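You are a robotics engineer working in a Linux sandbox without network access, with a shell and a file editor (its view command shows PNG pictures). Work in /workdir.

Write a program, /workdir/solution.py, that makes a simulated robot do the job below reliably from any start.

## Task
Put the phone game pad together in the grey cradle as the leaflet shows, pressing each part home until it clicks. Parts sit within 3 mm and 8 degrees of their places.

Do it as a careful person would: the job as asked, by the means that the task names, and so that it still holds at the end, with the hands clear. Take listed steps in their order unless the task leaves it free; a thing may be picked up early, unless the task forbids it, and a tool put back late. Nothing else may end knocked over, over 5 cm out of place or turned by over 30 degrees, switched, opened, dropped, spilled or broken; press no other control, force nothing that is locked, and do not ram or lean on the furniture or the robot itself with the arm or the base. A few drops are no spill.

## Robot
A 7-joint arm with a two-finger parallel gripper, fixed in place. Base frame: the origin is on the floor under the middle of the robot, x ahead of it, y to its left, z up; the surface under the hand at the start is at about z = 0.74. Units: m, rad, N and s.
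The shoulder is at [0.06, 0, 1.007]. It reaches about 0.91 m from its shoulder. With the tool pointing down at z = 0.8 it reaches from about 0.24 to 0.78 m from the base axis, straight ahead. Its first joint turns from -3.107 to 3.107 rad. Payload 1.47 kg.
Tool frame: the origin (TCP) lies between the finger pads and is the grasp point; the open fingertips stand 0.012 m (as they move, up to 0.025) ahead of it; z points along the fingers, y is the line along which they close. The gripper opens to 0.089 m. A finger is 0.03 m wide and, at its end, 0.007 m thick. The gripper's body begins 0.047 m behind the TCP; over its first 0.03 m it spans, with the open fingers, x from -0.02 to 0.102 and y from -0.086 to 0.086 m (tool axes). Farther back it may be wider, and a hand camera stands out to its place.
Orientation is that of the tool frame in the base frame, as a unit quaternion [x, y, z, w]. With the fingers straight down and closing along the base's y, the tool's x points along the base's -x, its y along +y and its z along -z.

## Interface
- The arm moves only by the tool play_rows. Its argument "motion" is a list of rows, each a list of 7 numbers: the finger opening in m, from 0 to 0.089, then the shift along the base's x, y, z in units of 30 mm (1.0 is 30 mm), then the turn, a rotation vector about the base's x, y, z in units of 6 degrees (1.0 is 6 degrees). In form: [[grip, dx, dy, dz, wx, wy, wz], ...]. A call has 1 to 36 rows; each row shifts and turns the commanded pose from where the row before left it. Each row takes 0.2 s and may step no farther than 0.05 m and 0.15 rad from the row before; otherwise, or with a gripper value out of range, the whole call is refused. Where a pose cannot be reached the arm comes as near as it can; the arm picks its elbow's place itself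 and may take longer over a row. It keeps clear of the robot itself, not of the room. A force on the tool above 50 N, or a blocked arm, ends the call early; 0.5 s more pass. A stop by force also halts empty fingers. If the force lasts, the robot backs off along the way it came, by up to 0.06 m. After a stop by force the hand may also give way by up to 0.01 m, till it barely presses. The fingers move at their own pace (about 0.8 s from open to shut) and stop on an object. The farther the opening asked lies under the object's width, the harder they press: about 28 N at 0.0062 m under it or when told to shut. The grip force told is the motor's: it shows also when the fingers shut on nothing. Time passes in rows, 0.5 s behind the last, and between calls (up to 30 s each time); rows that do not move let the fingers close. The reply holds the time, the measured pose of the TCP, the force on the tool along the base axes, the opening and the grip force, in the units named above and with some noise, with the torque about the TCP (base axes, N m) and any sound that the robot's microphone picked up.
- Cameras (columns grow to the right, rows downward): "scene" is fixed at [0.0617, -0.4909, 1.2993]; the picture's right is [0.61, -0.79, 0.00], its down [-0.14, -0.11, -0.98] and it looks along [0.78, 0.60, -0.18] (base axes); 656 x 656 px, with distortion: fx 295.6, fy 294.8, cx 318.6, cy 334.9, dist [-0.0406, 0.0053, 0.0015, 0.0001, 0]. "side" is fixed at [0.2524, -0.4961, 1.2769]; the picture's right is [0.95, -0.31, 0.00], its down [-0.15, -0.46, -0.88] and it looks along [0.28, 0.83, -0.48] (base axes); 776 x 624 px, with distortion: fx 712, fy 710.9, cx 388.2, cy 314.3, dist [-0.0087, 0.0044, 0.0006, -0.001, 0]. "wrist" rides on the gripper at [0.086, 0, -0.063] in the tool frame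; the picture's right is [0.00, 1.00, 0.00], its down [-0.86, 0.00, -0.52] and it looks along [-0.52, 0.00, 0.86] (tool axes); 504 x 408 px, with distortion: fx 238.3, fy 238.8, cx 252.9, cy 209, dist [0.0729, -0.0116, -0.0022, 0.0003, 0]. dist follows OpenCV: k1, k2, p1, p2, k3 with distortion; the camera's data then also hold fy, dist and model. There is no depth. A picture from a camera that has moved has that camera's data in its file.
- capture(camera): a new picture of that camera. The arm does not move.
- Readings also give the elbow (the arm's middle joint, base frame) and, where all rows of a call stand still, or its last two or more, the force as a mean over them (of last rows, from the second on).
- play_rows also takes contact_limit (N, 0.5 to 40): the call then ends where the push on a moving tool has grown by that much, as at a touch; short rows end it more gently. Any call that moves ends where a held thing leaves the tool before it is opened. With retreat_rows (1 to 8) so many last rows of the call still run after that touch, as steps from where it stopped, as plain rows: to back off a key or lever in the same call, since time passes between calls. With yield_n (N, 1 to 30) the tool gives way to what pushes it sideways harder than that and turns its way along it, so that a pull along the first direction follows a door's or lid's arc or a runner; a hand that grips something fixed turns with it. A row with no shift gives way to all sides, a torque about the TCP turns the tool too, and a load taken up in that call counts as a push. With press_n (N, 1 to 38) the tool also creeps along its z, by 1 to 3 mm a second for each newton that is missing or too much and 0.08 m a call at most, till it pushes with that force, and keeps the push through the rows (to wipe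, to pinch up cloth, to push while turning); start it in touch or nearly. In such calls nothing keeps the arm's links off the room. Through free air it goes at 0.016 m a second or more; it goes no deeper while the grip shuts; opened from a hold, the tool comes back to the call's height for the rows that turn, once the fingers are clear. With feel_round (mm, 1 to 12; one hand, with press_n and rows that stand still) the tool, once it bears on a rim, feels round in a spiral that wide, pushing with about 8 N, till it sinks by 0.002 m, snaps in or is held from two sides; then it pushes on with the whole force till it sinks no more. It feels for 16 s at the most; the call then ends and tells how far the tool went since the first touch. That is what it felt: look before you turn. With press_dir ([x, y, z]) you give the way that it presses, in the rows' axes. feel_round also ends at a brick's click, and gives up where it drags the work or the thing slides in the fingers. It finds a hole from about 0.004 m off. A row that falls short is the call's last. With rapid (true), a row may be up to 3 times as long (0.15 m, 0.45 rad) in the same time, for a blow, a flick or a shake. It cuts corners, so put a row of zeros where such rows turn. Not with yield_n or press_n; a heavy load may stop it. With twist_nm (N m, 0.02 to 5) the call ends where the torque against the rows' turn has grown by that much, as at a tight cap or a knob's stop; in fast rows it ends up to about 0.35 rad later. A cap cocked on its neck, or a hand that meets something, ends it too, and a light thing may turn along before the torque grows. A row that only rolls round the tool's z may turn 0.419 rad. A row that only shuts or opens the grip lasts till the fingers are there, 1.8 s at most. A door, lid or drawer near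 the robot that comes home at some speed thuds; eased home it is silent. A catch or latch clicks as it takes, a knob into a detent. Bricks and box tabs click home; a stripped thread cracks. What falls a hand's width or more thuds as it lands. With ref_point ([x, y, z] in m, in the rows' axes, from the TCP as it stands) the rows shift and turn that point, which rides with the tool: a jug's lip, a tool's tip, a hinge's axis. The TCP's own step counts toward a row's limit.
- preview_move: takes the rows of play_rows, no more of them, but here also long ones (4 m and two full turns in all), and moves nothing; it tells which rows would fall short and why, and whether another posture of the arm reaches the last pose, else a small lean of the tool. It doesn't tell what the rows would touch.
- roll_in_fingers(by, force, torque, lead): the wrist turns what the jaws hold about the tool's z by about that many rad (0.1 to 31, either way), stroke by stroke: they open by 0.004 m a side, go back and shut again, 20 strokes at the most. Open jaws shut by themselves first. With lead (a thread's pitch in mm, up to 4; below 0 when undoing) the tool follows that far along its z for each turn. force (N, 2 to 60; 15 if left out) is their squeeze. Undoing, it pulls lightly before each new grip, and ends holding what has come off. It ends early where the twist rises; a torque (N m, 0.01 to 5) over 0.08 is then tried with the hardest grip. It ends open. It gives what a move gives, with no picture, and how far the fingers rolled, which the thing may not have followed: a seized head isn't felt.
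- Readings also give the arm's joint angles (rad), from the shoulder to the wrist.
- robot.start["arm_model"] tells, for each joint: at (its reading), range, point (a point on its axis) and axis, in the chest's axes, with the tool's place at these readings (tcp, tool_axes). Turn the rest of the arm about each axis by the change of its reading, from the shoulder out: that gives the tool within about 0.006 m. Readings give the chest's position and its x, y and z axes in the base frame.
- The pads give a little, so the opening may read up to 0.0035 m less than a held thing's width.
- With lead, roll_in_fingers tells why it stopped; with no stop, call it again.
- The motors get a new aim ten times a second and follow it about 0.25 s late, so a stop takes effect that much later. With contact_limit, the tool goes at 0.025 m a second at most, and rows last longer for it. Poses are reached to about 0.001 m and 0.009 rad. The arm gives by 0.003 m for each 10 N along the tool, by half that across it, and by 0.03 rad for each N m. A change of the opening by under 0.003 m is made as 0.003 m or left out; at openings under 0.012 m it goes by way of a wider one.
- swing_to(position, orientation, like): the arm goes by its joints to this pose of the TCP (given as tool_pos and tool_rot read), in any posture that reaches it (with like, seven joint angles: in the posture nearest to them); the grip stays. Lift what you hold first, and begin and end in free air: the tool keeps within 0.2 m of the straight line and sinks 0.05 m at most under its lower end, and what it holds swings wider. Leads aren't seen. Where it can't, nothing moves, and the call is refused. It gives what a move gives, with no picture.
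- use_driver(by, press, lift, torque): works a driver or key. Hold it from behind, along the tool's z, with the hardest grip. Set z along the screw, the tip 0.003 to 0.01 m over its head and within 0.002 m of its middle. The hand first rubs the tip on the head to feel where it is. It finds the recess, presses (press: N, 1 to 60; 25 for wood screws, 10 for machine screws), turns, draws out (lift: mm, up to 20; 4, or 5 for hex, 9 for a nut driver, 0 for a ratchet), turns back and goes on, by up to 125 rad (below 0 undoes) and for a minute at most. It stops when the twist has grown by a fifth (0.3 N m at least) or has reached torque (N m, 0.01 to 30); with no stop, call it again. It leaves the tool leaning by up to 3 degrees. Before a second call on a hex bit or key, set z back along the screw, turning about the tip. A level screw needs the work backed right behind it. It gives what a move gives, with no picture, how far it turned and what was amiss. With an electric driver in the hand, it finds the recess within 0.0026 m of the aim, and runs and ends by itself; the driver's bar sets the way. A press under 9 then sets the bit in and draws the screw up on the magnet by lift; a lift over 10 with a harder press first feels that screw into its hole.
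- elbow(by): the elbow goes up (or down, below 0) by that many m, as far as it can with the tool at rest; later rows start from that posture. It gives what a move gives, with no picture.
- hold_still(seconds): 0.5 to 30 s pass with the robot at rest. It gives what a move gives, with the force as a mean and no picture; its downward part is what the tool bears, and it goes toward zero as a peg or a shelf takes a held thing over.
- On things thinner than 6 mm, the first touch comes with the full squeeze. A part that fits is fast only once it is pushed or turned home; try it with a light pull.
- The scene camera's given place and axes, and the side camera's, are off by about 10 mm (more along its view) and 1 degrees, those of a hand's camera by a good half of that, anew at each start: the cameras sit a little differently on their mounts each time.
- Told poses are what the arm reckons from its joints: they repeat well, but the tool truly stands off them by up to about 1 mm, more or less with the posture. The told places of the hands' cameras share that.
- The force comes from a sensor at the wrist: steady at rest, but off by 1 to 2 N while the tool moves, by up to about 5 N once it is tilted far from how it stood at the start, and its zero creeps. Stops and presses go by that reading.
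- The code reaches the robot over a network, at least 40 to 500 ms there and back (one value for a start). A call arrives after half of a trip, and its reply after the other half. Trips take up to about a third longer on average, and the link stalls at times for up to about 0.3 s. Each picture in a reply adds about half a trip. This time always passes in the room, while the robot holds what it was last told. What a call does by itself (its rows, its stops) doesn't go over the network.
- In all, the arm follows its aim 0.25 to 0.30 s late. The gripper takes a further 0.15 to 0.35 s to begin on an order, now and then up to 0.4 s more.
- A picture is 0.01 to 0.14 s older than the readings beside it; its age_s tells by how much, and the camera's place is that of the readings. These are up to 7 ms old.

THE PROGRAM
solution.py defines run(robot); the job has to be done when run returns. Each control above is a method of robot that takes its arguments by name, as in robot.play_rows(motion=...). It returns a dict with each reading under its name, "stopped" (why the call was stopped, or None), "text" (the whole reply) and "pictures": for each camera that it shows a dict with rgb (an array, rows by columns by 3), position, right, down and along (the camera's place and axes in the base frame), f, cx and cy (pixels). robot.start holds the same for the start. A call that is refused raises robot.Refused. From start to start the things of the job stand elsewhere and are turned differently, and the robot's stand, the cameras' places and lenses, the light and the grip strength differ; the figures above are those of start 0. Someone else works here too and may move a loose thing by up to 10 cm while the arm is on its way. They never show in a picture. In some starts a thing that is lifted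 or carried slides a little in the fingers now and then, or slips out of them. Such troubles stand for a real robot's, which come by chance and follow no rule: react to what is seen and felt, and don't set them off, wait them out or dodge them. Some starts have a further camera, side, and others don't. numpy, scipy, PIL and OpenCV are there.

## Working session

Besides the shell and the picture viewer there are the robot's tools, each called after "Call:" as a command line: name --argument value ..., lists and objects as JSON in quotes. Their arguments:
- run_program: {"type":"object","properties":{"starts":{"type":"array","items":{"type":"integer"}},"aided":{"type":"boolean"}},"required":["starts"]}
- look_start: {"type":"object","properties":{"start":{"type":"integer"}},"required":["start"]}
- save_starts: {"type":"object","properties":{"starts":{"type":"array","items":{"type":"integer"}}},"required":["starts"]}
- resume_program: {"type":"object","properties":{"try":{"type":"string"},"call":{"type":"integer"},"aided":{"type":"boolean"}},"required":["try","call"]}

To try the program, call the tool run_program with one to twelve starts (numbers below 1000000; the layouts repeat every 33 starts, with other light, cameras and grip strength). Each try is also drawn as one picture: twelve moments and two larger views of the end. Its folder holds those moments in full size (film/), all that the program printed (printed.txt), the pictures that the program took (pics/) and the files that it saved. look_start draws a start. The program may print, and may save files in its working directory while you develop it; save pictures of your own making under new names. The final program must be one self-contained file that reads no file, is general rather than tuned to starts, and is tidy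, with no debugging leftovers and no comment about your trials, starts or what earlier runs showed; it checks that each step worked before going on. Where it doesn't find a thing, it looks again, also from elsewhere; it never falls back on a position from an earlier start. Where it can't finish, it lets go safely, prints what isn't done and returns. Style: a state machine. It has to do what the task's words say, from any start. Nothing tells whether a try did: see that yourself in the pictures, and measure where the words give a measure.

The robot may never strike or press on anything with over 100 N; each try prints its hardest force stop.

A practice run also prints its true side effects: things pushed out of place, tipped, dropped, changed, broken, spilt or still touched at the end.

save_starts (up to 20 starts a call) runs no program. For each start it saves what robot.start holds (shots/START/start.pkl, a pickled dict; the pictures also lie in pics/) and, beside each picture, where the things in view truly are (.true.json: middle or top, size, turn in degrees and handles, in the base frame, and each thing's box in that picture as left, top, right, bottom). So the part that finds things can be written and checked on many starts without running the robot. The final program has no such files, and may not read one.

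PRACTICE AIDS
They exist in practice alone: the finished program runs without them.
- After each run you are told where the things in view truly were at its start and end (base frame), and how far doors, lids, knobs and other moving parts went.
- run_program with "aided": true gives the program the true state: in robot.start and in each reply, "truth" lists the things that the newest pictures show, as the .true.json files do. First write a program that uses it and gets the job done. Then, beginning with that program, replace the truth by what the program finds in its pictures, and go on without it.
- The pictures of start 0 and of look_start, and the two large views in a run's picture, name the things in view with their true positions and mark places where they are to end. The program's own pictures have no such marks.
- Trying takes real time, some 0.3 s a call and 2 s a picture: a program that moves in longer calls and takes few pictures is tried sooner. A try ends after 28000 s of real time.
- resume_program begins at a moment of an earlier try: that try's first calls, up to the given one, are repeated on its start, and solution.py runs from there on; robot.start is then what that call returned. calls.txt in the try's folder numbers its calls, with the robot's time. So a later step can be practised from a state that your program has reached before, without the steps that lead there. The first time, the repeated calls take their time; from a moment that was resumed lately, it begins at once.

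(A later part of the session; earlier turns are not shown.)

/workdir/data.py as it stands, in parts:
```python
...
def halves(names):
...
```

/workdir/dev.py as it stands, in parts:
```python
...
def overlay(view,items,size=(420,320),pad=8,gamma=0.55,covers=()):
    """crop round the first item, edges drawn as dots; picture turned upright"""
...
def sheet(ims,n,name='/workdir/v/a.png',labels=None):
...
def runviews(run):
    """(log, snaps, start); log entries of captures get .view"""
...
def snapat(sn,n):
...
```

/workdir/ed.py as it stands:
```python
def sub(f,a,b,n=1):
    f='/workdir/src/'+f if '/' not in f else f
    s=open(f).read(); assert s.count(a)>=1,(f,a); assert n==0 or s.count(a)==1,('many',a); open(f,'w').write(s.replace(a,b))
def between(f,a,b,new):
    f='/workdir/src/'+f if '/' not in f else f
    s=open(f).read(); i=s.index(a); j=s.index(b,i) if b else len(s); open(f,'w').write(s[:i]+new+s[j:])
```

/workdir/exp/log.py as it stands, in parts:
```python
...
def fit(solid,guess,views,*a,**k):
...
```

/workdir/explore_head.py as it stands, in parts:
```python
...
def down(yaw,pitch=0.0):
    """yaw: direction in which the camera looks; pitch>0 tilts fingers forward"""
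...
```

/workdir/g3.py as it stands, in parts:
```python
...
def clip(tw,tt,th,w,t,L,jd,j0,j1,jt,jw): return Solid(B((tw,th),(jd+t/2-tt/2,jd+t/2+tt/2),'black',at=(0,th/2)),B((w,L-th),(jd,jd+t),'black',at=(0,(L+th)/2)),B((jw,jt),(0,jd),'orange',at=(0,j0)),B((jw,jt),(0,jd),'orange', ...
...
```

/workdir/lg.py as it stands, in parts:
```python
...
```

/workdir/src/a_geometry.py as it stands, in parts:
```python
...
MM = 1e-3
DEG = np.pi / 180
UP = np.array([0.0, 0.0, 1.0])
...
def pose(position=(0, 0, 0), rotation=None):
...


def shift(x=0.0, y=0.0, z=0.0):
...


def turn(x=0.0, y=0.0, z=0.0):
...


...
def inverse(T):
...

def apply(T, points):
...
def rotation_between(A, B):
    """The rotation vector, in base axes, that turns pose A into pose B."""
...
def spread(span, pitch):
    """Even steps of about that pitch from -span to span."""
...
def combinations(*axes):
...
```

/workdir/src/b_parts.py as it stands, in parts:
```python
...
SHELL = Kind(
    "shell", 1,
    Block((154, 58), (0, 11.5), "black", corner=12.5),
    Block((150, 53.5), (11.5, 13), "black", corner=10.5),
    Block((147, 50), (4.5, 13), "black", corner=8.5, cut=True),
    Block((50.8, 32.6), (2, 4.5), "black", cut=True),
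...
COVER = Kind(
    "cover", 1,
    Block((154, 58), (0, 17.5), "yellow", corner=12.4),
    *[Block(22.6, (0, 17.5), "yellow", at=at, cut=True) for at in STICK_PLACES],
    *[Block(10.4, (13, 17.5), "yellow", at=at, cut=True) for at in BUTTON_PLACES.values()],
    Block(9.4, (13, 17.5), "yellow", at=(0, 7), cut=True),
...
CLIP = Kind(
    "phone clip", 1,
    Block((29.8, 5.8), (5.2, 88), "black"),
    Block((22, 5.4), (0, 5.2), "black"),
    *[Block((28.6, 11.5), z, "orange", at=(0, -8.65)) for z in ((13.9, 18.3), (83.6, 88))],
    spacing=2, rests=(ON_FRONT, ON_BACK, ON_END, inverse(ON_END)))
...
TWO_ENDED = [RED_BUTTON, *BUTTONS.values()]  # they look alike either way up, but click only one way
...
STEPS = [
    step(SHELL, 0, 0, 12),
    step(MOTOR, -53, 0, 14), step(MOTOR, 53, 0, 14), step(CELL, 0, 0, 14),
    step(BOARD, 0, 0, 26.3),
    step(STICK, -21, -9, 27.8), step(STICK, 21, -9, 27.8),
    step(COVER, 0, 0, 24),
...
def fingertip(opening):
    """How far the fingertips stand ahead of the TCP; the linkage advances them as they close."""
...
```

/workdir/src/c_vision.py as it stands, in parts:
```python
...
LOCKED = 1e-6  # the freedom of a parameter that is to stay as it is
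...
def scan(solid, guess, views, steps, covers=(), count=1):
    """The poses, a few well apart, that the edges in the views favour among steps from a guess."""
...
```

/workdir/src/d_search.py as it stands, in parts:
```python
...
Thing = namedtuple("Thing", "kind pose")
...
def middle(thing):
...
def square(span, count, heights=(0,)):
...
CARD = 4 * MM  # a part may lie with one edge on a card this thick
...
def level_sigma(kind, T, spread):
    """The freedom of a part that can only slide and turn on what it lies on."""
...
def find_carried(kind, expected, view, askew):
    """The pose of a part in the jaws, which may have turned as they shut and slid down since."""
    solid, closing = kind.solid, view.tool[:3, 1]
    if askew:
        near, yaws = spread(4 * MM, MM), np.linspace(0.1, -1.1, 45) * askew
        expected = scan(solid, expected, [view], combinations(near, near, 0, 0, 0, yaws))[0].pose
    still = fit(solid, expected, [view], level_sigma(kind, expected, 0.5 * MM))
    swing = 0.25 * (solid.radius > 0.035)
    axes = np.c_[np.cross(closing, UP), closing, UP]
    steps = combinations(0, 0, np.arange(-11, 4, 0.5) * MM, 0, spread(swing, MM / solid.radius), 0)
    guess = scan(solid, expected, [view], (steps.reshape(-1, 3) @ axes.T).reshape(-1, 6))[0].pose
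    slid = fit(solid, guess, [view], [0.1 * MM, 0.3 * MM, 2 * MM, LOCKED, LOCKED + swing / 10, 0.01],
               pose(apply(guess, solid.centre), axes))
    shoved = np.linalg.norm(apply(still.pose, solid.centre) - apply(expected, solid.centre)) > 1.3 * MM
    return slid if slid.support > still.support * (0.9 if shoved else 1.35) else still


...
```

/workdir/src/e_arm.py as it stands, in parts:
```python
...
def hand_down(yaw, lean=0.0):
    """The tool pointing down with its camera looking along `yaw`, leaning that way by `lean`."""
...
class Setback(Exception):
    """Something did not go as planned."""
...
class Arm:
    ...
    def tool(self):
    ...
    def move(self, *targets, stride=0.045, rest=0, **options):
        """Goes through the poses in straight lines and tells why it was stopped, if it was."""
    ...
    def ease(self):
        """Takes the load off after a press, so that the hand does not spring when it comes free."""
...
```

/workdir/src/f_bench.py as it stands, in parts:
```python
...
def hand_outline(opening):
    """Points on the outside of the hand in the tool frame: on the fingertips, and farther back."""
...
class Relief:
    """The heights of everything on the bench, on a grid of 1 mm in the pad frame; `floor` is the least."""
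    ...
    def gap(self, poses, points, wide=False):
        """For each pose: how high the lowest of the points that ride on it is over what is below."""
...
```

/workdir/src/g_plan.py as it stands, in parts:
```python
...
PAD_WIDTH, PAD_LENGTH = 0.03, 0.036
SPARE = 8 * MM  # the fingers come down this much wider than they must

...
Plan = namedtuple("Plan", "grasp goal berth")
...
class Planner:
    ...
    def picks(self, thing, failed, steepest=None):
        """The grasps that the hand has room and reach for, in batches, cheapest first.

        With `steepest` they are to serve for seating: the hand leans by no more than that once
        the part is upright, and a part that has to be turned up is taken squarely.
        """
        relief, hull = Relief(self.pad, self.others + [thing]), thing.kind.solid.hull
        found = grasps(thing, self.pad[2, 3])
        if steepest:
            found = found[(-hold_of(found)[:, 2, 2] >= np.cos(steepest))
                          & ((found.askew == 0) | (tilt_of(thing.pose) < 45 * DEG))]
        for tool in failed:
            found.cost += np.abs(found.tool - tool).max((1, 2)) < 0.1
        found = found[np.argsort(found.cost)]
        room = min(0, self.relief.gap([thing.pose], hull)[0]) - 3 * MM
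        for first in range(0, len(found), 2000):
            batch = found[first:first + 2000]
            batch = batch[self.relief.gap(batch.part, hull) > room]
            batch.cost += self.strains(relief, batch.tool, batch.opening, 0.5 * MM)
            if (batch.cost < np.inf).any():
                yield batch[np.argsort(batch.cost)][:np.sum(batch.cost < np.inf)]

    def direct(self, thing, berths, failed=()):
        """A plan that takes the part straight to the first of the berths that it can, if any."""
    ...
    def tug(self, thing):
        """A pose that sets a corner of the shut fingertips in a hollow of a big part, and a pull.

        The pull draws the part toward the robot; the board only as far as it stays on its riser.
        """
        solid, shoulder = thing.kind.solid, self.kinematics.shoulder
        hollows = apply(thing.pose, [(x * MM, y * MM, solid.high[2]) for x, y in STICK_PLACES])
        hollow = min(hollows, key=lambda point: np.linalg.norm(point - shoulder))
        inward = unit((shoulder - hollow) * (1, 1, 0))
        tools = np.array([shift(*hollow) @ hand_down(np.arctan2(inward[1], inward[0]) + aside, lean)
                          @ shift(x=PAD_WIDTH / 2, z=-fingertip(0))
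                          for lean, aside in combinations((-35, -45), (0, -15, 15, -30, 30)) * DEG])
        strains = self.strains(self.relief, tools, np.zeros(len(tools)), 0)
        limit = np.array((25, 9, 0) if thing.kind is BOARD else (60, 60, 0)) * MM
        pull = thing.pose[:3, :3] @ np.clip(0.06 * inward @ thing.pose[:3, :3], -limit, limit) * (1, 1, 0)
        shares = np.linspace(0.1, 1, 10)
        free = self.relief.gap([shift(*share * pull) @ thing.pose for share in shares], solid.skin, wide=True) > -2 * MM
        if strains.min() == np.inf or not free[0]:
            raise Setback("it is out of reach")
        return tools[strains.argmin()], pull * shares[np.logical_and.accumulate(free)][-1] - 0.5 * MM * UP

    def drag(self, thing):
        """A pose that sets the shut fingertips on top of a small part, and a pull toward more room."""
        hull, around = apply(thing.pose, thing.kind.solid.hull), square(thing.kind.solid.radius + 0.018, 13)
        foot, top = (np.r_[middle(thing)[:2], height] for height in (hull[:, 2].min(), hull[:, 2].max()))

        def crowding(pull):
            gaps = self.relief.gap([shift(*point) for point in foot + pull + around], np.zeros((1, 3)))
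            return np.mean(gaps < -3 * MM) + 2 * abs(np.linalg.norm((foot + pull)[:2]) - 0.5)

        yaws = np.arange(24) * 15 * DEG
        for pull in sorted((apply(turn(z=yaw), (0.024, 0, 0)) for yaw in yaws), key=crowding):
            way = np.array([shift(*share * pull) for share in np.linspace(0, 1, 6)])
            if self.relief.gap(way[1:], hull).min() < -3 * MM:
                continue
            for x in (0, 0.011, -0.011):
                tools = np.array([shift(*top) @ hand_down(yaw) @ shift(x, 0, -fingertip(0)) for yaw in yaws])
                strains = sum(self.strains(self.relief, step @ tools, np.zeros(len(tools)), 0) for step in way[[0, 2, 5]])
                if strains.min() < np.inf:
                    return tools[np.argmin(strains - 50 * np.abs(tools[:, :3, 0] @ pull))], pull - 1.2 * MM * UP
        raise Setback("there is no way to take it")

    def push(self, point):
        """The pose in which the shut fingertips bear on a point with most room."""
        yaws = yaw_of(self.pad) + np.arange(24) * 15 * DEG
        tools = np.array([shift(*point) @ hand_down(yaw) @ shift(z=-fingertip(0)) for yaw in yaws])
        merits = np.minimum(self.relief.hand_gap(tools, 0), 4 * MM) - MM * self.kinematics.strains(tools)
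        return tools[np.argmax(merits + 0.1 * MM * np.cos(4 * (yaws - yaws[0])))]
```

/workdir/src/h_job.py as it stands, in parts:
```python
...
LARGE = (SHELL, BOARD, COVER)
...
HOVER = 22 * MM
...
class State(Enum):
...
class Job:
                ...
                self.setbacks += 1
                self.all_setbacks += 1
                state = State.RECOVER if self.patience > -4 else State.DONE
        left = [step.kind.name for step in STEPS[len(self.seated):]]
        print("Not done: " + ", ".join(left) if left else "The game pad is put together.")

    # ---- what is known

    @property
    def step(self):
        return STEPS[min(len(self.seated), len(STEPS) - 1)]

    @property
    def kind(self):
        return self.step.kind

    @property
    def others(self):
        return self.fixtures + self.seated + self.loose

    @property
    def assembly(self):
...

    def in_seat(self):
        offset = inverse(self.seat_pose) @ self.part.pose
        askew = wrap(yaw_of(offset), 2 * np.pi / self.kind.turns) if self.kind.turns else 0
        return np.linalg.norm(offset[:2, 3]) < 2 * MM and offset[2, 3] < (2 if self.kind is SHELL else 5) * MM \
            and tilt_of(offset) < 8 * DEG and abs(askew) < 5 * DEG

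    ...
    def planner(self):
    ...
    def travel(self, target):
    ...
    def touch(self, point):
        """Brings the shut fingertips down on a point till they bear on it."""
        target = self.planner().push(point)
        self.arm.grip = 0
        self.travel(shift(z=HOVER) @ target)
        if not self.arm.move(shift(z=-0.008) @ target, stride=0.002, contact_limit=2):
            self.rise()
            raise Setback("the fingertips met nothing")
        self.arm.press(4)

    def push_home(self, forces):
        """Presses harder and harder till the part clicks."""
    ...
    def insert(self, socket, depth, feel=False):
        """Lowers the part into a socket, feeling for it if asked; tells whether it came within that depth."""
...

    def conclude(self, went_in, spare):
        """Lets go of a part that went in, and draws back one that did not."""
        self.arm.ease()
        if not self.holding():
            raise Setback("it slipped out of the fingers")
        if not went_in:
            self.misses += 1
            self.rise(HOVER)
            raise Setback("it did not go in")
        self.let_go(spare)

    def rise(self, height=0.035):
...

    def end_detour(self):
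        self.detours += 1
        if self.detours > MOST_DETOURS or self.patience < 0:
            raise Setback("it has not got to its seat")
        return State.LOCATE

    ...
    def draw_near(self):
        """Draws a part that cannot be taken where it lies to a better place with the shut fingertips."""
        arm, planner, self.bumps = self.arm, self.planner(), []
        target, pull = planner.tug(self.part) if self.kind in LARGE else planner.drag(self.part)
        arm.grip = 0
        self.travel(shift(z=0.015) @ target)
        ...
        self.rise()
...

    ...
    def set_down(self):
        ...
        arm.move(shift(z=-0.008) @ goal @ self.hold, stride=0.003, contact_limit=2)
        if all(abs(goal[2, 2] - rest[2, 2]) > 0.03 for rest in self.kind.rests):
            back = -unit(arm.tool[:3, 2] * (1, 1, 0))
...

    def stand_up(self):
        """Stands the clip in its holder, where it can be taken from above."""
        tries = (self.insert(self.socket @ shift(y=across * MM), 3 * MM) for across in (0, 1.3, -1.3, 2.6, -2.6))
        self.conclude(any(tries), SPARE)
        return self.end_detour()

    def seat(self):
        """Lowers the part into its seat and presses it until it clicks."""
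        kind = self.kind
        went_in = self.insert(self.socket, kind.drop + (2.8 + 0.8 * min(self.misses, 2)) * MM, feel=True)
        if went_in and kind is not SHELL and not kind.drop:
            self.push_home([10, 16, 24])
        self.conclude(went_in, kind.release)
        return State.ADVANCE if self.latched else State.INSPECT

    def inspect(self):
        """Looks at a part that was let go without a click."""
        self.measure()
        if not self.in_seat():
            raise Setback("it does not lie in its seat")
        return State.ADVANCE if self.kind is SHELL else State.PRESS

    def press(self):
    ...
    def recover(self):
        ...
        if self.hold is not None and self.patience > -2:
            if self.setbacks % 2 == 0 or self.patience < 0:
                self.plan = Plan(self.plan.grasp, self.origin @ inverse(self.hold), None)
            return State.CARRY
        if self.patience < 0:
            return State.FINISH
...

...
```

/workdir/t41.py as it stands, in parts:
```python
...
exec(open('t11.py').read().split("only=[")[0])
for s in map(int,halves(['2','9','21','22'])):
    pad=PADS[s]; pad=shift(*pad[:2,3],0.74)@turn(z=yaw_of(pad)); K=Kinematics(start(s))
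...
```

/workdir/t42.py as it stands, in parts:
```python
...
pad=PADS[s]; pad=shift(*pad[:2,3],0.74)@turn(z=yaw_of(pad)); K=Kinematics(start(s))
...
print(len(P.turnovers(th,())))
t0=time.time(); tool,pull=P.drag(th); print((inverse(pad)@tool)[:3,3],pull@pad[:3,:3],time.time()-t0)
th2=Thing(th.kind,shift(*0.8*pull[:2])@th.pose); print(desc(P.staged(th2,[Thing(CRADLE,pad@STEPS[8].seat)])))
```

```bash
cd /workdir; W=400 ./tr.sh 023_start186 60 200 | grep -v -E "RECOVER|ADVANCE" | cut -c1-400; echo; W=400 ./tr.sh 023_start196 590 700 | grep -v -E "RECOVER|ADVANCE" | cut -c1-400
```

```text
 | find shell 0.72 [54.2 -139.2 -0. ] y-28.2 t0.0 | find cover 0.82 [28.8 158.9 4. ] y-24.9 t0.0 | find board 0.59 [-185.5 149.3 12. ] y1.8 t0.0 | find cell 0.6 [268.6 39.5 12. ] y-174.9 t0.0 | find phone clip 0.73 [353.2 -35.4 14.4] y-71.5 t90.0 | find steering key 0.8 [-200.1 -127. -0. ] y-171.5 t0.0 | find stick module 0.65 [153.1 14.1 4. ] y161.8 t0.0 | find stick module 0.57 [-41.5 58.5 4. ] 
[62] LOCATE 0 shell | refine [53.8 -138.5 0. ] y151.8 t0.0 1.6 | at [53.8 -138.5 0. ] y151.8 t0.0 plan home w58/66 l0>-0 [0.5 0. 4.5] cpu10
[67] PICK 0 shell | fit shell [0.1 0.05 0. ] [-0. -0. -0.] 0.68
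[73] CARRY 0 shell | !! Setback('stopped in row 11: the held thing left the tool; the commanded pose is now the measured one')
[75] LOCATE 0 shell | examine [-0.6 -5.7 16.1] y4.0 t5.6 0.31 | refine [0.9 -13.2 16. ] y12.6 t6.2 0.5 | at [-0.6 -5.7 16.1] y4.0 t5.6 plan home w58/66 l0>-0 [0.5 0. 2.4] cpu15
[81] PICK 0 shell | fit shell [-0.37 -0.1 0. ] [0. 0. 0.1] 0.24 | c4 F [0.1 -0.5 1.6] LIM  | !! Setback('the fingers met something')
[89] LOCATE 0 shell | examine [-0.1 -10.4 18.3] y8.8 t7.7 0.46 | refine [0.6 -11.4 18.3] y11.6 t5.4 0.52 | at [-0.1 -10.4 18.3] y8.8 t7.7 plan home w58/66 l0>-0 [71.8 0. 3.7] cpu13
[95] PICK 0 shell | fit shell [0.13 -0.07 -0. ] [0. 0. 0.4] 0.4
[101] CARRY 0 shell | fit shell [0.02 -0.27 0. ] [0. 0. 0.6] 0.33 | fit shell [0.03 -0.23 0.16] [-0. 0.4 -0.2] 0.31 | fit cradle [0.15 -0.18 -0. ] [0. 0. 0.1] 0.57
[104] SEAT 0 shell | c2 [0.1 -0. 6.7] F [-0.3 0.7 -0.2] LIM  | p5 [-0.1 0.4 6.4] F [-0.2 0.1 3.6] | p10feel2.5} [0.2 -1.5 5.9] F [-3.7 2.5 6.3] | p1 [0.1 -2.7 6.7] F [-1.8 1.1 2.1] | !! Setback('it did not go in')
[110] CARRY 0 shell | fit shell [0.14 -0.18 0. ] [0. 0. 0.5] 0.35 | fit shell [0.02 -0.01 0.64] [0. 0.4 0.1] 0.31 | fit cradle [0.21 0.09 -0. ] [0. 0. 0.] 0.62
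[113] SEAT 0 shell | c2 [-0.4 0.5 6.8] F [-0. 0.7 0.3] LIM  | p5 [-0.4 0.3 6.4] F [-0.2 0.1 3.6] | p10feel2.5} [0.5 -2.6 6.2] F [-4.2 1.6 6.2] | p1 [0.2 -3.6 6.7] F [-2.4 1.1 2.3] | !! Setback('it did not go in')
[119] CARRY 0 shell | fit shell [0.06 0.01 -0. ] [0. 0. 0.1] 0.3 | fit shell [0.01 0.07 0.16] [-0. 0.2 0.2] 0.34
[122] SET_DOWN 0 shell | c2 F [0.4 0.2 0.4] LIM 
[125] LOCATE 0 shell | examine [0.3 -11.5 19. ] y11.5 t8.4 0.69 | refine [0.3 -11.3 18. ] y11.6 t6.0 0.5 | at [0.3 -11.5 19. ] y11.5 t8.4 plan home w58/66 l0>-2 [-71.8 0. 3.6] cpu10
[129] PICK 0 shell | fit shell [-0.28 -0.25 0. ] [0. 0. 0.2] 0.49
[137] CARRY 0 shell | fit shell [0.34 -0.26 -0. ] [-0. -0. -0.2] 0.32 | fit shell [-0.13 -0.21 0.33] [0. -0.4 0.2] 0.36 | fit cradle [-0.35 0.08 0. ] [-0. -0. -0.] 0.59
[140] SEAT 0 shell | c2 [0.3 0.3 4.3] F [-0.1 0.6 0.4] LIM  | p5 [-0. 0.4 3.9] F [-0.1 0.8 3.1] | p1 [0.3 -0.7 4. ] F [-0.3 0.3 0.6] 
[146] INSPECT 0 shell | examine [0.5 -0.2 12.5] y-0.0 t0.2 0.63 | refine [0.6 1.6 11.8] y-0.1 t0.0 0.51
[152] LOCATE 1 motor | refine [358.4 6.9 0. ] y155.2 t0.0 1.65 | at [358.4 6.9 0. ] y155.2 t0.0 plan home w24/32 l25>25 [-11.1 -0. 10.6] cpu5
[162] PICK 1 motor | fit motor [-0.19 0.04 0. ] [-0. -0. -0.3] 0.99
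[169] CARRY 1 motor | fit motor [-0.91 0.08 0. ] [0. 0. 0.5] 0.86 | fit motor [-0.06 0.09 -0.15] [0. 0. 0.3] 0.85 | fit cradle [-0.23 -0.19 0. ] [0. 0. 0.] 0.87 | fit shell [-0.17 0.04 0. ] [-0. -0. -0.1] 0.42
[173] SEAT 1 motor | c2 [-0.4 -0.6 1.2] F [-0.7 0.6 0.7] LIM  | p5 [-0.4 0.5 1.2] F [-0.2 -0.1 6. ] | p10 [-0.7 0.7 1.1] F [-0.6 0. 7.4] | p16 [-0.7 0.6 -0.1] F [0.2 -0.9 14.1] snap | p1 [-0.4 -0.6 0. ] F [-0.5 3. 2.6] 
[181] LOCATE 2 motor | refine [327.3 -143.8 0. ] y-143.1 t0.0 1.67 | at [327.3 -143.8 0. ] y-143.1 t0.0 plan home w24/32 l-25>-25 [11.1 -0. 10.6] cpu6
[186] PICK 2 motor | fit motor [0.42 0.06 -0. ] [0. 0. 0.1] 0.99
[193] CARRY 2 motor | fit motor [-0.4 0.13 0. ] [0. 0. 0.2] 0.86 | fit motor [-0.18 0.13 -0.11] [0. -0. 0.1] 0.85 | fit cradle [-0.07 0.41 -0. ] [0. 0. 0.] 0.55 | fit shell [-0.19 -0.24 0. ] [-0. -0. -0.] 0.44
[198] SEAT 2 motor | c2 [-0.9 0. 1.7] F [-0.4 1.3 -0.8] LIM 


 | fit phone clip [0.92 -0.04 0. ] [-0. 0. 0.] 0.76
[595] CARRY 16 phone clip | fit phone clip [0.51 0.66 -0. ] [0. -0. -0.6] 0.72 | fit phone clip [0.39 -0.05 0.16] [0.5 0. -0. ] 0.73 | fit cradle [0.24 -0.05 0. ] [-0. 0. 0.] 0.68 | fit cover [-0.13 -0.16 0. ] [0. -0. -0.1] 0.78
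[598] SEAT 16 phone clip | c2 [0.2 0.2 6.7] F [-0.3 0.4 1.1] LIM  | p5 [0.3 0.7 6.4] F [-0.5 0.7 3.6] | p10feel2.5} [-3.2 0.4 5.6] F [2.6 -2.2 8.8] | p1 [-4. 0.5 6.5] F [-0.4 0.7 0.2] | !! Setback('it did not go in')
[604] CARRY 16 phone clip | fit phone clip [-0.22 -2.13 0. ] [-0. 0. 1.5] 0.73 | fit phone clip [-0.01 -0.02 0.53] [4. 0. -0.1] 0.75 | fit cradle [0.09 0.07 0. ] [0. -0. -0.] 0.7 | fit cover [-0.32 -0.16 0. ] [-0. 0. 0.1] 0.77
[606] SEAT 16 phone clip | c2 [-0.6 0.1 7. ] F [-0.5 0.3 0.1] LIM  | p5 [-0.6 0.5 6.8] F [0.1 -0.1 4.6] | p10feel2.5} [-2. 2.1 6.1] F [3.7 -2. 9.4] | p1 [-2.9 1. 6.7] F [0. 0.2 1. ] | !! Setback('it did not go in')
[612] CARRY 16 phone clip | !! Setback('stopped in row 9: the held thing left the tool; the commanded pose is now the measured one')
[614] SURVEY 16 phone clip | find phone clip 0.41 [271.4 46.2 14.4] y89.9 t90.0
[638] LOCATE 16 phone clip | refine [277.2 44.5 6.9] y-89.2 t90.0 1.01 | at [277.2 44.5 6.9] y-89.2 t90.0 plan BENCH [-300. -224. 2.9] y0.0 t90.0 w30/38 l0>0 [0. 0.6 45. ] cpu12
[647] PICK 16 phone clip | fit phone clip [0.45 -0.21 0. ] [-0. 0. 0.1] 0.37
[655] CARRY 16 phone clip | fit phone clip [-0.42 -0.32 0. ] [0. -0. -0.2] 0.29 | fit phone clip [0.29 -0.06 -0.32] [1. -0. -0.2] 0.57
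[660] SET_DOWN 16 phone clip | c2 F [0.7 -0. 1.1] LIM 
[663] LOCATE 16 phone clip | refine [-299.7 -224.3 2.9] y0.4 t90.0 1.53 | at [-299.7 -224.3 2.9] y0.4 t90.0 plan home w30/38 l-57>33 [-0. -10.6 38.4] cpu8
[669] PICK 16 phone clip | fit phone clip [0.14 0.28 -0. ] [-0. 0. 0.2] 0.72
[680] CARRY 16 phone clip | fit phone clip [0.09 0.05 0. ] [0. -0. -1.1] 0.74 | fit phone clip [0.14 0.01 -0.39] [1.8 0. -0.5] 0.75 | fit cradle [0.21 -0.11 0. ] [-0. 0. 0.1] 0.64 | fit cover [-0.31 0.09 -0. ] [-0. 0. 0.1] 0.56
[684] SEAT 16 phone clip | c2 [0.1 0. 1.3] F [0.6 -0.3 0.4] LIM  | p5 [-0.1 0.1 1.1] F [0.4 1. 2.5] | p10 [0. 0.1 0.7] F [1.3 -1. 8.4] | p16 [0. 0.4 0.1] F [0.6 -1.4 14.5] | p24 [0.4 2.1 -0.9] F [1.6 -1.6 20.9] snap | p1 [0.5 0.5 0.2] F [1.1 2.4 1.5] 
[693] FINISH 17 phone clip
```

```bash
cd /workdir; W=400 ./tr.sh 023_start196 560 596 | cut -c1-400; cat t38.py; cat t30.py
```

```text
[561] ADVANCE 14 thumb cap
[561] LOCATE 15 thumb cap | refine [53.3 67.4 0. ] y89.9 t0.0 1.14 | at [53.3 67.4 0. ] y89.9 t0.0 plan home w19/27 l0>-0 [-0. -0. 9.6] cpu5
[566] PICK 15 thumb cap | fit thumb cap [-0.1 -0.13 0. ] [-0. 0. -0.] 0.57
[572] CARRY 15 thumb cap | fit thumb cap [0.17 0.11 -0. ] [-0. 0. 0.] 0.47 | fit thumb cap [0.07 0.09 -0.06] [0. -0. -0.] 0.49 | fit cradle [0.01 0.09 -0. ] [-0. 0. 0.] 0.81 | fit cover [-0.15 0.14 -0. ] [0. -0. -0.1] 0.75
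[575] SEAT 15 thumb cap | c2 [0.1 -0.1 1. ] F [0.2 0.2 0.8] LIM  | p5 [-0.1 0.8 0.9] F [-0.3 -0.6 4.2] | p10 [-0.1 1. 0.7] F [0.6 -2. 9.6] | p16 [-0.3 0.9 0.5] F [0.2 -0.9 15.1] | p24 [-0.2 0.6 -0.6] F [0.9 -1.8 22.6] snap | p1 [-0. -0.2 -0.6] F [-0.7 2.7 1.9] 
[584] ADVANCE 15 thumb cap
[584] LOCATE 16 phone clip | refine [299.1 10.7 14.4] y83.2 t90.0 1.42 | at [299.1 10.7 14.4] y83.2 t90.0 plan home w30/38 l-57>33 [-0. 8.5 31.8] cpu8
[588] PICK 16 phone clip | fit phone clip [0.92 -0.04 0. ] [-0. 0. 0.] 0.76
[595] CARRY 16 phone clip

exec(open('data.py').read())
import sys
ims=[];labs=[]
for a in sys.argv[1:]:
    run,ns=a.split(':'); log,sn,st=runviews(run)
    for n in ns.split(','):
        if n=='h': n=[x[0] for x in sn if x[1]=='stand_up'][0]
        n=int(n); v=[e['view'] for e in log if 'view' in e and e['n']>=n][0]; J=snapat(sn,v.n)
        T=v.tool@inverse(J.hold); g=J.plan.grasp
        print(run,n,'askew',g.askew/DEG,'holder',(inverse(J.pad)@J.plan.goal)[:3,3].round(4))
        ims.append(overlay(v,[(CLIP.solid,T),(HOLDER.solid,J.socket)],size=(390,620),pad=45,gamma=0.45)); labs.append(f'{run[-3:]} {v.n}')
sheet(ims,4,labels=labs)
"""t30.py RUN:n[:zoom] ... views with the job's part (as of that call) overlaid"""
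exec(open('data.py').read())
import sys
ims=[];labs=[];cache={}
for a in sys.argv[1:]:
    run,ns,*pad=a.split(':')
    log,sn,st=runviews(run)
    for n in map(int,ns.split(',')):
        v=[e['view'] for e in log if 'view' in e and e['n']>=n][0]; J=snapat(sn,v.n-1)
        T=v.tool@inverse(J.hold) if J.hold is not None and v.state=='carry' else J.part.pose if J.part else J.seat_pose
        ims.append(overlay(v,[(J.kind.solid,T)],size=(400,320),pad=int(pad[0]) if pad else 25)); labs.append(f'{run[-3:]} {v.n} {v.state}')
sheet(ims,min(4,len(ims)),labels=labs)
```

```bash
cd /workdir; cat > t44.py <<'E'
exec(open('data.py').read())
import sys
ims=[];labs=[]
run,ns=sys.argv[1].split(':'); log,sn,st=runviews(run)
for n in map(int,ns.split(',')):
    v=[e['view'] for e in log if 'view' in e and e['n']>=n][0]; J=snapat(sn,v.n)
    T=v.tool@inverse(J.hold); cov=[t for t in J.seated if t.kind is COVER][0]
    sock=J.socket; print(n,(inverse(J.pad)@T)[:3].round(4),(inverse(J.pad)@sock)[:3,3], 'tool',(inverse(J.pad)@v.tool)[:3,2].round(2))
    ims.append(overlay(v,[(CLIP.solid,T),(COVER.solid,sock@inverse(STEPS[-1].seat)@STEPS[7].seat)],size=(520,700),pad=25,gamma=0.45)); labs.append(f'{run[-3:]} {v.n}')
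sheet(ims,3,labels=labs)
E
OMP_NUM_THREADS=1 python t44.py 023_start196:596,605,681
```

```text
596 [[ 0.9999  0.0092 -0.0044  0.0009]
 [-0.0092  1.     -0.0029  0.0212]
 [ 0.0044  0.0029  1.      0.0606]] [0.0002 0.0205 0.037 ] tool [ 0.   -0.54 -0.84]
605 [[ 1.      0.0014 -0.0002  0.0002]
 [-0.0012  0.9999  0.0096  0.0205]
 [-0.0052 -0.0097  1.      0.0604]] [-0.0002  0.0206  0.037 ] tool [ 0.   -0.54 -0.84]
681 [[ 0.9998  0.0172 -0.003   0.0001]
 [-0.0172  0.9999 -0.0018  0.0201]
 [ 0.0029  0.0018  1.      0.0588]] [-0.0001  0.0207  0.037 ] tool [ 0.    0.55 -0.84]
```

View /workdir/v/a.png

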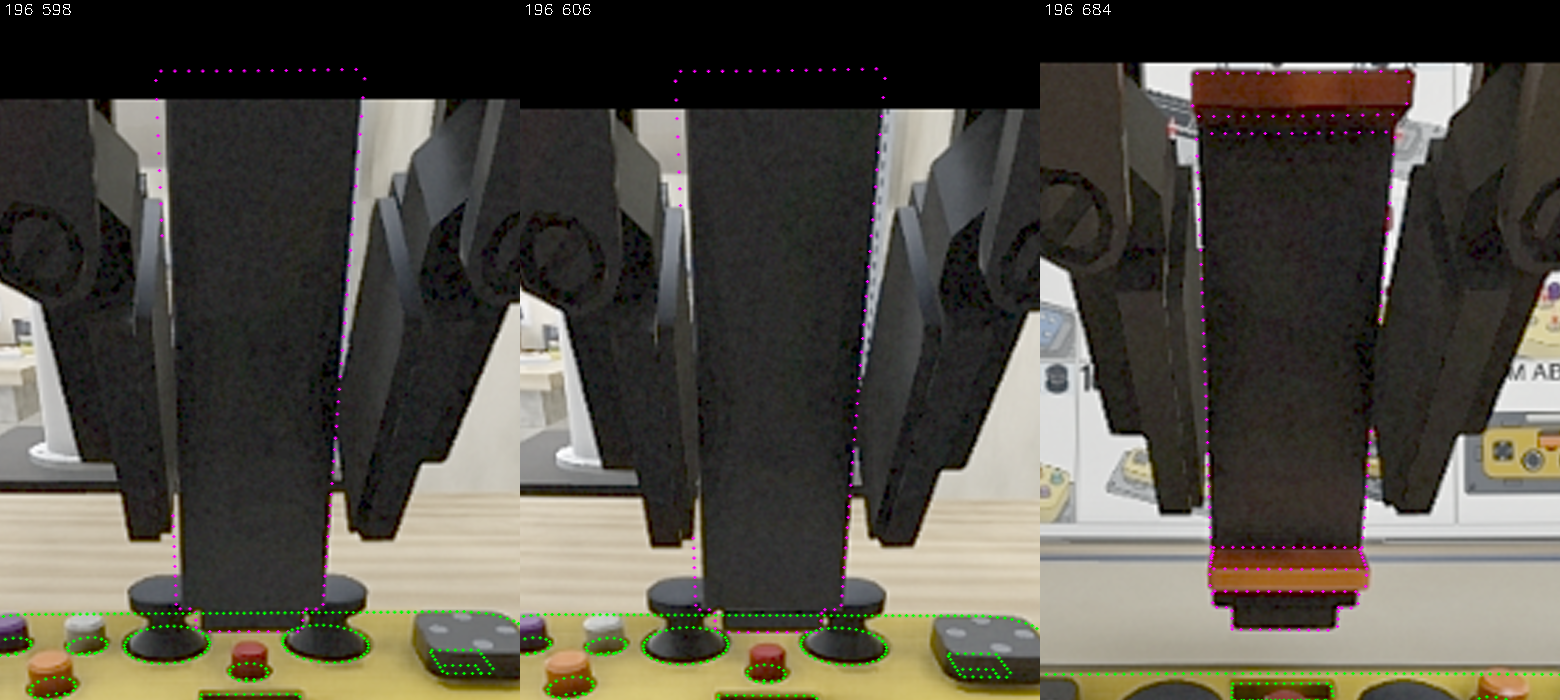

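```bash
cd /workdir; cat > t45.py <<'E'
"""overlay of the part as known at call N on views: RUN N n1,n2"""
exec(open('data.py').read())
import sys
ims=[];labs=[]
log,sn,st=runviews(sys.argv[1]); J=snapat(sn,int(sys.argv[2]))
for n in map(int,sys.argv[3].split(',')):
    v=[e['view'] for e in log if 'view' in e and e['n']>=n][0]
    ims.append(overlay(v,[(J.kind.solid,J.part.pose)],size=(520,420),pad=int(sys.argv[4]) if len(sys.argv)>4 else 20,gamma=0.45)); labs.append(f'{v.n}')
sheet(ims,3,labels=labs)
E
OMP_NUM_THREADS=1 python t45.py 023_start196 588 585,587,589; python lg.py 023_start196 588 599 | cut -c1-260
```

```text
588 loca capt  []
589 pick play 11 0.0627 0.0 [ 0.6  0.1 -0.1] [347.3  10.1  78.3]   []
590 pick play 11 0.0627 0.0 [ 1.2 -0.3 -0.8] [350.8   5.   66.9]   []
591 pick capt  []
592 pick play 1 0.0381 0.0 [ 1.2 -0.4 -0.7] [350.8   4.9  66.8]   []
593 pick play 1 0.0381 0.1 [ 1.3 -0.5 -0.7] [352.1   5.1  48.6]   []
594 pick play 5 0.0381 0.2 [ 1.3 -0.4 -0.6] [352.2   4.7  36.8]   []
595 pick play 1 0.0301 28.5 [ 1.2 -0.3 -0.7] [352.2   4.7  36.9]   []
596 carr play 11 0.0301 27.6 [ 0.4  0.1 -0.5] [185.2  23.   87.6]   []
597 carr play 11 0.0301 27.2 [-0.3  0.5  0.1] [  0.1  42.8 113.2]   []
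598 carr capt  []
599 seat play 1 0.0301 27.4 [-0.5  0.4  0.3] [ -0.5  42.2 109.5]   []
```

View /workdir/v/a.png

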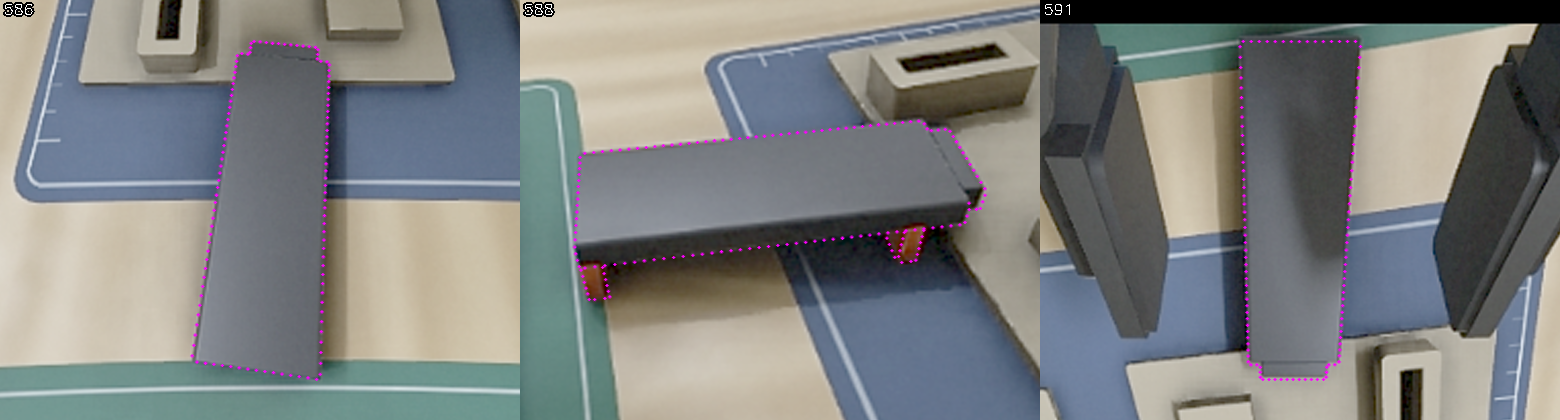

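```bash
cd /workdir; cat > t46.py <<'E'
"""clip carries: two-way slide fit"""
exec(open('data.py').read())
for run in halves([d.split('/')[-1] for d in sorted(glob.glob('runs/02[23]_*')+glob.glob('runs/021_start10[04]'))]):
    log,sn,st=runviews(run)
    for (n,name,_),(m,nx,_) in zip(sn,sn[1:]):
        if name!='carry' or nx not in('seat','stand_up'): continue
        J=snapat([x for x in sn if x[0]==n and x[1]==name],n)
        if J.kind is not CLIP: continue
        v=[e['view'] for e in log if 'view' in e and n<e['n']<=m][0]; solid=CLIP.solid; expected=v.tool@inverse(J.hold)
        closing=v.tool[:3,1]; axes=np.c_[np.cross(closing,UP),closing,UP]
        still=fit(solid,expected,[v],level_sigma(CLIP,expected,0.5*MM))
        steps=combinations(spread(8*MM,MM),0,np.arange(-11,4,0.5)*MM,0,spread(0.25,MM/solid.radius),0)
        guess=scan(solid,expected,[v],(steps.reshape(-1,3)@axes.T).reshape(-1,6))[0].pose
        slid=fit(solid,guess,[v],[2*MM,0.3*MM,2*MM,LOCKED,0.025,0.01],pose(apply(guess,solid.centre),axes))
        d=lambda f:((inverse(expected)@f.pose)[:3,3]*1000).round(1)
        c=[e for e in log if e['n']>m and 'contact_limit' in e['args']][0]; J2=snapat(sn,m); h=c['reply']['tool_pos'][2]-(J2.socket@J2.hold)[2,3]
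        print(run[-3:],n,nx,'back' if (inverse(expected)@v.pose)[1,3]>0 else 'front',f'lean{np.degrees(np.arccos(-v.tool[2,2])):.0f}','still',d(still),round(still.support,2),'slid',d(slid),(rotation_between(expected,slid.pose)@expected[:3,:3]/DEG).round(1),round(slid.support,2),f'h{h*1000:.1f}',flush=True)
E
OMP_NUM_THREADS=1 timeout 500 python t46.py
```

```text
100 514 seat back lean28 still [0.4 0.9 0. ] 0.49 slid [ 0.2 -0.7 -1.2] [ 0.9 -0.  -0. ] 0.66 h4.5
136 510 stand_up back lean33 still [-0.1 -0.2  0. ] 0.88 slid [ 0.  -2.8 -1. ] [-3.9  0.  -0.4] 1.0 h12.4
136 531 seat back lean0 still [ 0.2 -0.4  0. ] 0.8 slid [ 0.2 -1.3 -1. ] [ 0.1 -0.  -0.3] 0.79 h2.3
167 752 seat back lean33 still [-0.3 -0.5  0. ] 0.84 slid [-0.6 -0.7 -0.3] [-1.   0.   0.4] 0.82 h4.0
186 789 stand_up back lean33 still [-0.1 -1.2 -0. ] 0.57 slid [-0.1  0.1 -3.1] [ 1.7 -0.  -0. ] 0.97 h7.6
186 812 seat front lean0 still [ 0.   0.1 -0. ] 0.81 slid [-0.3  0.4 -0.9] [-0.3  0.  -0.7] 0.84 h3.3
189 646 seat back lean33 still [-0.  -0.2 -0. ] 0.66 slid [ 0.  -2.1 -1.6] [-0.5 -0.   0. ] 0.73 h3.3
196 595 seat back lean33 still [ 0.6  0.7 -0. ] 0.72 slid [-0.4 -3.8 -2.2] [ 0.4 -0.   0.2] 0.92 h6.7
196 604 seat back lean33 still [-0.4 -2.1  0. ] 0.73 slid [-0.6 -5.  -1.1] [-0.7 -0.   0.2] 0.88 h7.0
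196 680 seat front lean33 still [ 0.2  0.  -0. ] 0.74 slid [-0.  -1.8  0.7] [-0.5  0.  -0.2] 0.75 h1.3
104 533 seat back lean33 still [-0.1 -0.2 -0. ] 0.82 slid [-0.   0.1 -0.1] [ 0.6  0.  -0.1] 0.87 h3.6
134 590 seat back lean33 still [-0.  -0.1  0. ] 0.91 slid [ 0.3 -1.6 -0.7] [-1.   0.  -0.2] 0.68 h1.4
139 549 stand_up back lean33 still [0.  0.7 0. ] 0.87 slid [ 0.1 -0.4 -0.9] [4.9 0.  0.5] 0.82 h12.0
139 573 seat back lean0 still [0.7 0.4 0. ] 0.6 slid [ 0.6 -1.2 -2.9] [1.2 0.  0.2] 0.74 h4.4
147 523 seat back lean33 still [ 0.  0. -0.] 0.53 slid [-0.1 -0.7 -0.6] [ 3.2 -0.  -0.1] 0.89 h3.6
154 593 stand_up back lean33 still [ 0.9 -0.2 -0. ] 0.28 slid [ 0.   1.2 -6.4] [-11.1  -0.    0.2] 0.26 h16.1
154 603 stand_up back lean33 still [-0.3 -0.8 -0. ] 0.39 slid [ 0.3 -1.9  2.8] [-11.6  -5.    0.2] 0.65 h12.6
154 677 stand_up back lean28 still [-0.2  0.4 -0. ] 0.23 slid [-0.2  1.9 -2.6] [-9.1  0.  -0.1] 0.42 h13.1
154 761 stand_up back lean33 still [ 0.  -0.3 -0. ] 0.86 slid [ 0.2 -1.1 -0.5] [-0.4  0.  -0.2] 0.86 h0.1
172 526 stand_up back lean33 still [-0.  -0.6  0. ] 1.0 slid [-0.  -1.2 -0.2] [-1.2 -0.  -0.1] 1.0 h12.1
172 550 seat front lean3 still [-0.   0.6  0. ] 0.74 slid [-0.  -0.3  0. ] [-0.6  0.  -0.6] 0.82 h3.8
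181 524 seat back lean33 still [-0.2 -0.4 -0. ] 0.93 slid [-0.1 -0.4  0.1] [ 0.1  0.  -0.2] 0.97 h3.4
187 505 stand_up back lean33 still [-0.2 -1.1 -0. ] 0.92 slid [ 0.  -0.6  0.3] [ 1.4  0.  -0.1] 0.87 h12.0
187 531 seat back lean0 still [ 0.1 -0.6 -0. ] 0.59 slid [-0.3 -2.1 -2. ] [ 0.5  0.  -0.3] 0.72 h4.1
191 498 seat back lean28 still [ 0.  -1.2  0. ] 0.89 slid [-0.1 -3.  -0.8] [-1.1 -0.   0.1] 0.89 h3.6
```

```bash
cd /workdir; cat > /tmp/e.py <<'E'
exec(open('/workdir/ed.py').read())
# A: nothing else between the fingers
sub('g_plan.py','''            batch = batch[self.relief.gap(batch.part, hull) > room]
''','''            batch = batch[self.relief.gap(batch.part, hull) > room]
            for width in set(batch.width):
                alike = batch.width == width
                batch.cost[alike] += np.where(self.relief.gap(batch.tool[alike], hand_outline(width)[0]) > 0, 0, np.inf)
            batch = batch[batch.cost < np.inf]
''')
# B
between('g_plan.py','    def drag(self, thing):','    def push(self','''    def shove(self, thing):
        """A pose of the shut fingertips beside a small part, and a push that takes it to more room."""
        relief, solid = Relief(self.pad, self.others + [thing]), thing.kind.solid
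        hull = apply(thing.pose, solid.hull)
        foot = np.r_[middle(thing)[:2], hull[:, 2].min()]
        level = min(hull[:, 2].max() - 3 * MM, max(foot[2], self.pad[2, 3] + CARD) + MM)

        def crowding(yaw):
            end = foot + apply(turn(z=yaw), (SHOVE, 0, 0))
            gaps = self.relief.gap([shift(*point) for point in end + square(solid.radius + 0.018, 13)], np.zeros((1, 3)))
            return np.mean(gaps < -3 * MM) + 2 * abs(np.linalg.norm(end[:2]) - 0.5)

        for yaw in sorted(np.arange(24) * 15 * DEG, key=crowding):
            frame = shift(*foot[:2], level) @ turn(z=yaw)
            rear = apply(inverse(frame), hull)[:, 0].min() - 2.5 * MM
            tools = np.array([frame @ shift(rear - half) @ hand_down(aside * DEG) @ shift(z=-fingertip(0))
                              for aside, half in ((90, 7 * MM), (270, 7 * MM), (0, 15 * MM), (180, 15 * MM))])
            way = np.array([shift(*share * SHOVE * frame[:3, 0]) for share in (0.25, 0.5, 0.75, 1)])
            if self.relief.gap(way, hull).min() > -3 * MM:
                strains = self.strains(relief, tools, np.zeros(4), 0) \\
                    + sum(self.strains(self.relief, step @ tools, np.zeros(4), 0) for step in way)
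                if strains.min() < np.inf:
                    return tools[strains.argmin()], SHOVE * frame[:3, 0]
        raise Setback("there is no way to take it")

''')
sub('g_plan.py','SPARE = 8 * MM','SHOVE = 25 * MM\nSPARE = 8 * MM')
sub('g_plan.py','''        return tools[strains.argmin()], pull * shares[np.logical_and.accumulate(free)][-1] - 0.5 * MM * UP
''','''        return (shift(z=-solid.high[2]) @ tools[strains.argmin()],
                pull * shares[np.logical_and.accumulate(free)][-1] - 0.5 * MM * UP)
''')
between('h_job.py','''        target, pull = planner.tug(self.part)''','''        self.rise()
        return self.end_detour()''','''        target, pull = planner.tug(self.part) if self.kind in LARGE else planner.shove(self.part)
        arm.grip = 0
        self.travel(shift(z=min(self.kind.solid.high[2], 0.018) + 0.015) @ target)
        arm.move(target, stride=0.002, contact_limit=2)
        arm.move(shift(z=pull[2]) @ arm.aim, shift(*pull) @ arm.aim, stride=0.004, contact_limit=15)
        self.part = Thing(self.kind, shift(*0.9 * (arm.tool - target)[:2, 3]) @ self.part.pose)
''')
sub('h_job.py','"""Draws a part that cannot be taken where it lies to a better place with the shut fingertips."""','"""Moves a part that cannot be taken where it lies to a better place with the shut fingertips."""')
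sub('h_job.py','if all(abs(goal[2, 2] - rest[2, 2]) > 0.03 for rest in self.kind.rests):','if all(abs(abs(goal[2, 2]) - abs(rest[2, 2])) > 0.03 for rest in self.kind.rests):')
# C, D
between('h_job.py','    def stand_up(self):','    def inspect(self):','''    def stand_up(self):
        """Stands the clip in its holder, where it can be taken from above."""
        self.conclude(self.thread(3.5 * MM), SPARE)
        return self.end_detour()

    def seat(self):
        """Lowers the part into its seat and presses it until it clicks."""
        kind = self.kind
        depth = kind.drop + (2.8 + 0.8 * min(self.misses, 2)) * MM
        went_in = self.thread(depth) if kind is CLIP else self.insert(self.socket, depth, feel=True)
        if went_in and kind is not SHELL and not kind.drop:
            self.push_home([10, 16, 24])
        if kind in TWO_ENDED and went_in and not self.latched and self.proud < MM:
            print(f"The {kind.name} went home without a click, so it is upside down.")
            self.arm.ease()
            self.rise(HOVER)
            self.hold = kind.flip @ self.hold
            return self.take_back()
        self.conclude(went_in, kind.release)
        return State.ADVANCE if self.latched else State.INSPECT

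''')
sub('h_job.py','''    def conclude(self, went_in, spare):''','''    def thread(self, depth):
        """Feels for the clip's slot across its width, which is where the camera judges least well."""
        rim = 0.0
        for across in np.array([0, 1, -1, 2, -2, 3, -3]) * 1.3 * MM:
            if self.insert(self.socket @ shift(y=across), np.clip(rim - 2 * MM, depth, depth + 2.5 * MM)):
                return True
            rim = self.proud
        return False

    def conclude(self, went_in, spare):''')
sub('h_job.py','''    def in_seat(self):''','''    @property
    def proud(self):
        """How high the held part stands over its socket."""
        return self.arm.tool[2, 3] - (self.socket @ self.hold)[2, 3]

    def in_seat(self):''')
sub('h_job.py','''    def end_detour(self):''','''    def take_back(self):
        self.plan = Plan(self.plan.grasp, self.origin @ inverse(self.hold), None)
        return State.CARRY

    def end_detour(self):''')
sub('h_job.py','''            if self.setbacks % 2 == 0 or self.patience < 0:
                self.plan = Plan(self.plan.grasp, self.origin @ inverse(self.hold), None)
            return State.CARRY
''','''            return self.take_back() if self.setbacks % 2 == 0 or self.patience < 0 else State.CARRY
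''')
sub('d_search.py','''    swing = 0.25 * (solid.radius > 0.035)
''','''    swing = 0.25 * (solid.radius > 0.035)
    sideways = 8 * MM * (kind is CLIP and view.tool[2, 2] > -0.95)  # it may have slid before it was turned up
''')
sub('d_search.py','steps = combinations(0, 0, np.arange(-11, 4, 0.5) * MM,','steps = combinations(spread(sideways, MM), 0, np.arange(-11, 4, 0.5) * MM,')
sub('d_search.py','slid = fit(solid, guess, [view], [0.1 * MM, 0.3 * MM,','slid = fit(solid, guess, [view], [0.1 * MM + sideways / 8, 0.3 * MM,')
sub('t42.py'.join(['/workdir/','']),'P.drag(th)','P.shove(th)')
E
python /tmp/e.py; export OMP_NUM_THREADS=1; python t42.py | tail -2; sed -i "s/halves(\['2','9','21','22'\])/halves(['9','22'])/" t41.py; timeout 300 python t41.py
```

```text
[-0.0642 -0.0624  0.0292] [-0.025   0.0001  0.    ] 0.86625075340271
B w9 l0>-65 [-3 0 18]
9 red B w9 l0>-65 [10 0 6] t115 27s | B w9 l0>-65 [-3 0 18] t25 3s | w9 l0>-0 [0 0 6] t0 2s
9 ora B w10 l0>-65 [10 0 6] t115 37s | B w10 l0>-65 [-4 0 18] t25 4s | w10 l0>-0 [0 0 6] t0 2s
9 tea B w10 l0>-65 [10 0 6] t115 19s | B w10 l0>-65 [-4 0 18] t25 2s | w10 l0>-0 [0 0 6] t0 2s
9 whi B w10 l0>-65 [10 0 6] t115 22s | B w10 l0>-65 [-4 0 18] t25 4s | w10 l0>-0 [0 0 6] t0 2s
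9 pur B w10 l0>-65 [10 0 6] t115 12s | B w10 l0>-65 [-4 0 18] t25 4s | w10 l0>-0 [0 0 6] t0 2s
22 red B w9 l0>-65 [10 0 6] t115 20s | B w9 l0>-65 [-4 0 18] t25 3s | w9 l0>-0 [0 0 6] t0 1s
22 ora B w10 l0>-65 [10 0 6] t115 28s | B w10 l0>-65 [-4 0 18] t25 4s | w10 l0>-0 [0 0 6] t0 1s
22 tea B w10 l0>-65 [10 0 6] t115 20s | B w10 l0>-65 [-4 0 18] t25 3s | w10 l0>-0 [0 0 6] t0 1s
22 whi B w10 l0>-65 [10 0 6] t115 12s | B w10 l0>-65 [-4 0 18] t25 2s | w10 l0>0 [0 0 6] t0 1s
22 pur B w10 l0>-65 [10 0 6] t115 10s | B w10 l0>-65 [-4 0 18] t25 3s | w10 l0>-0 [0 0 6] t0 1s
```

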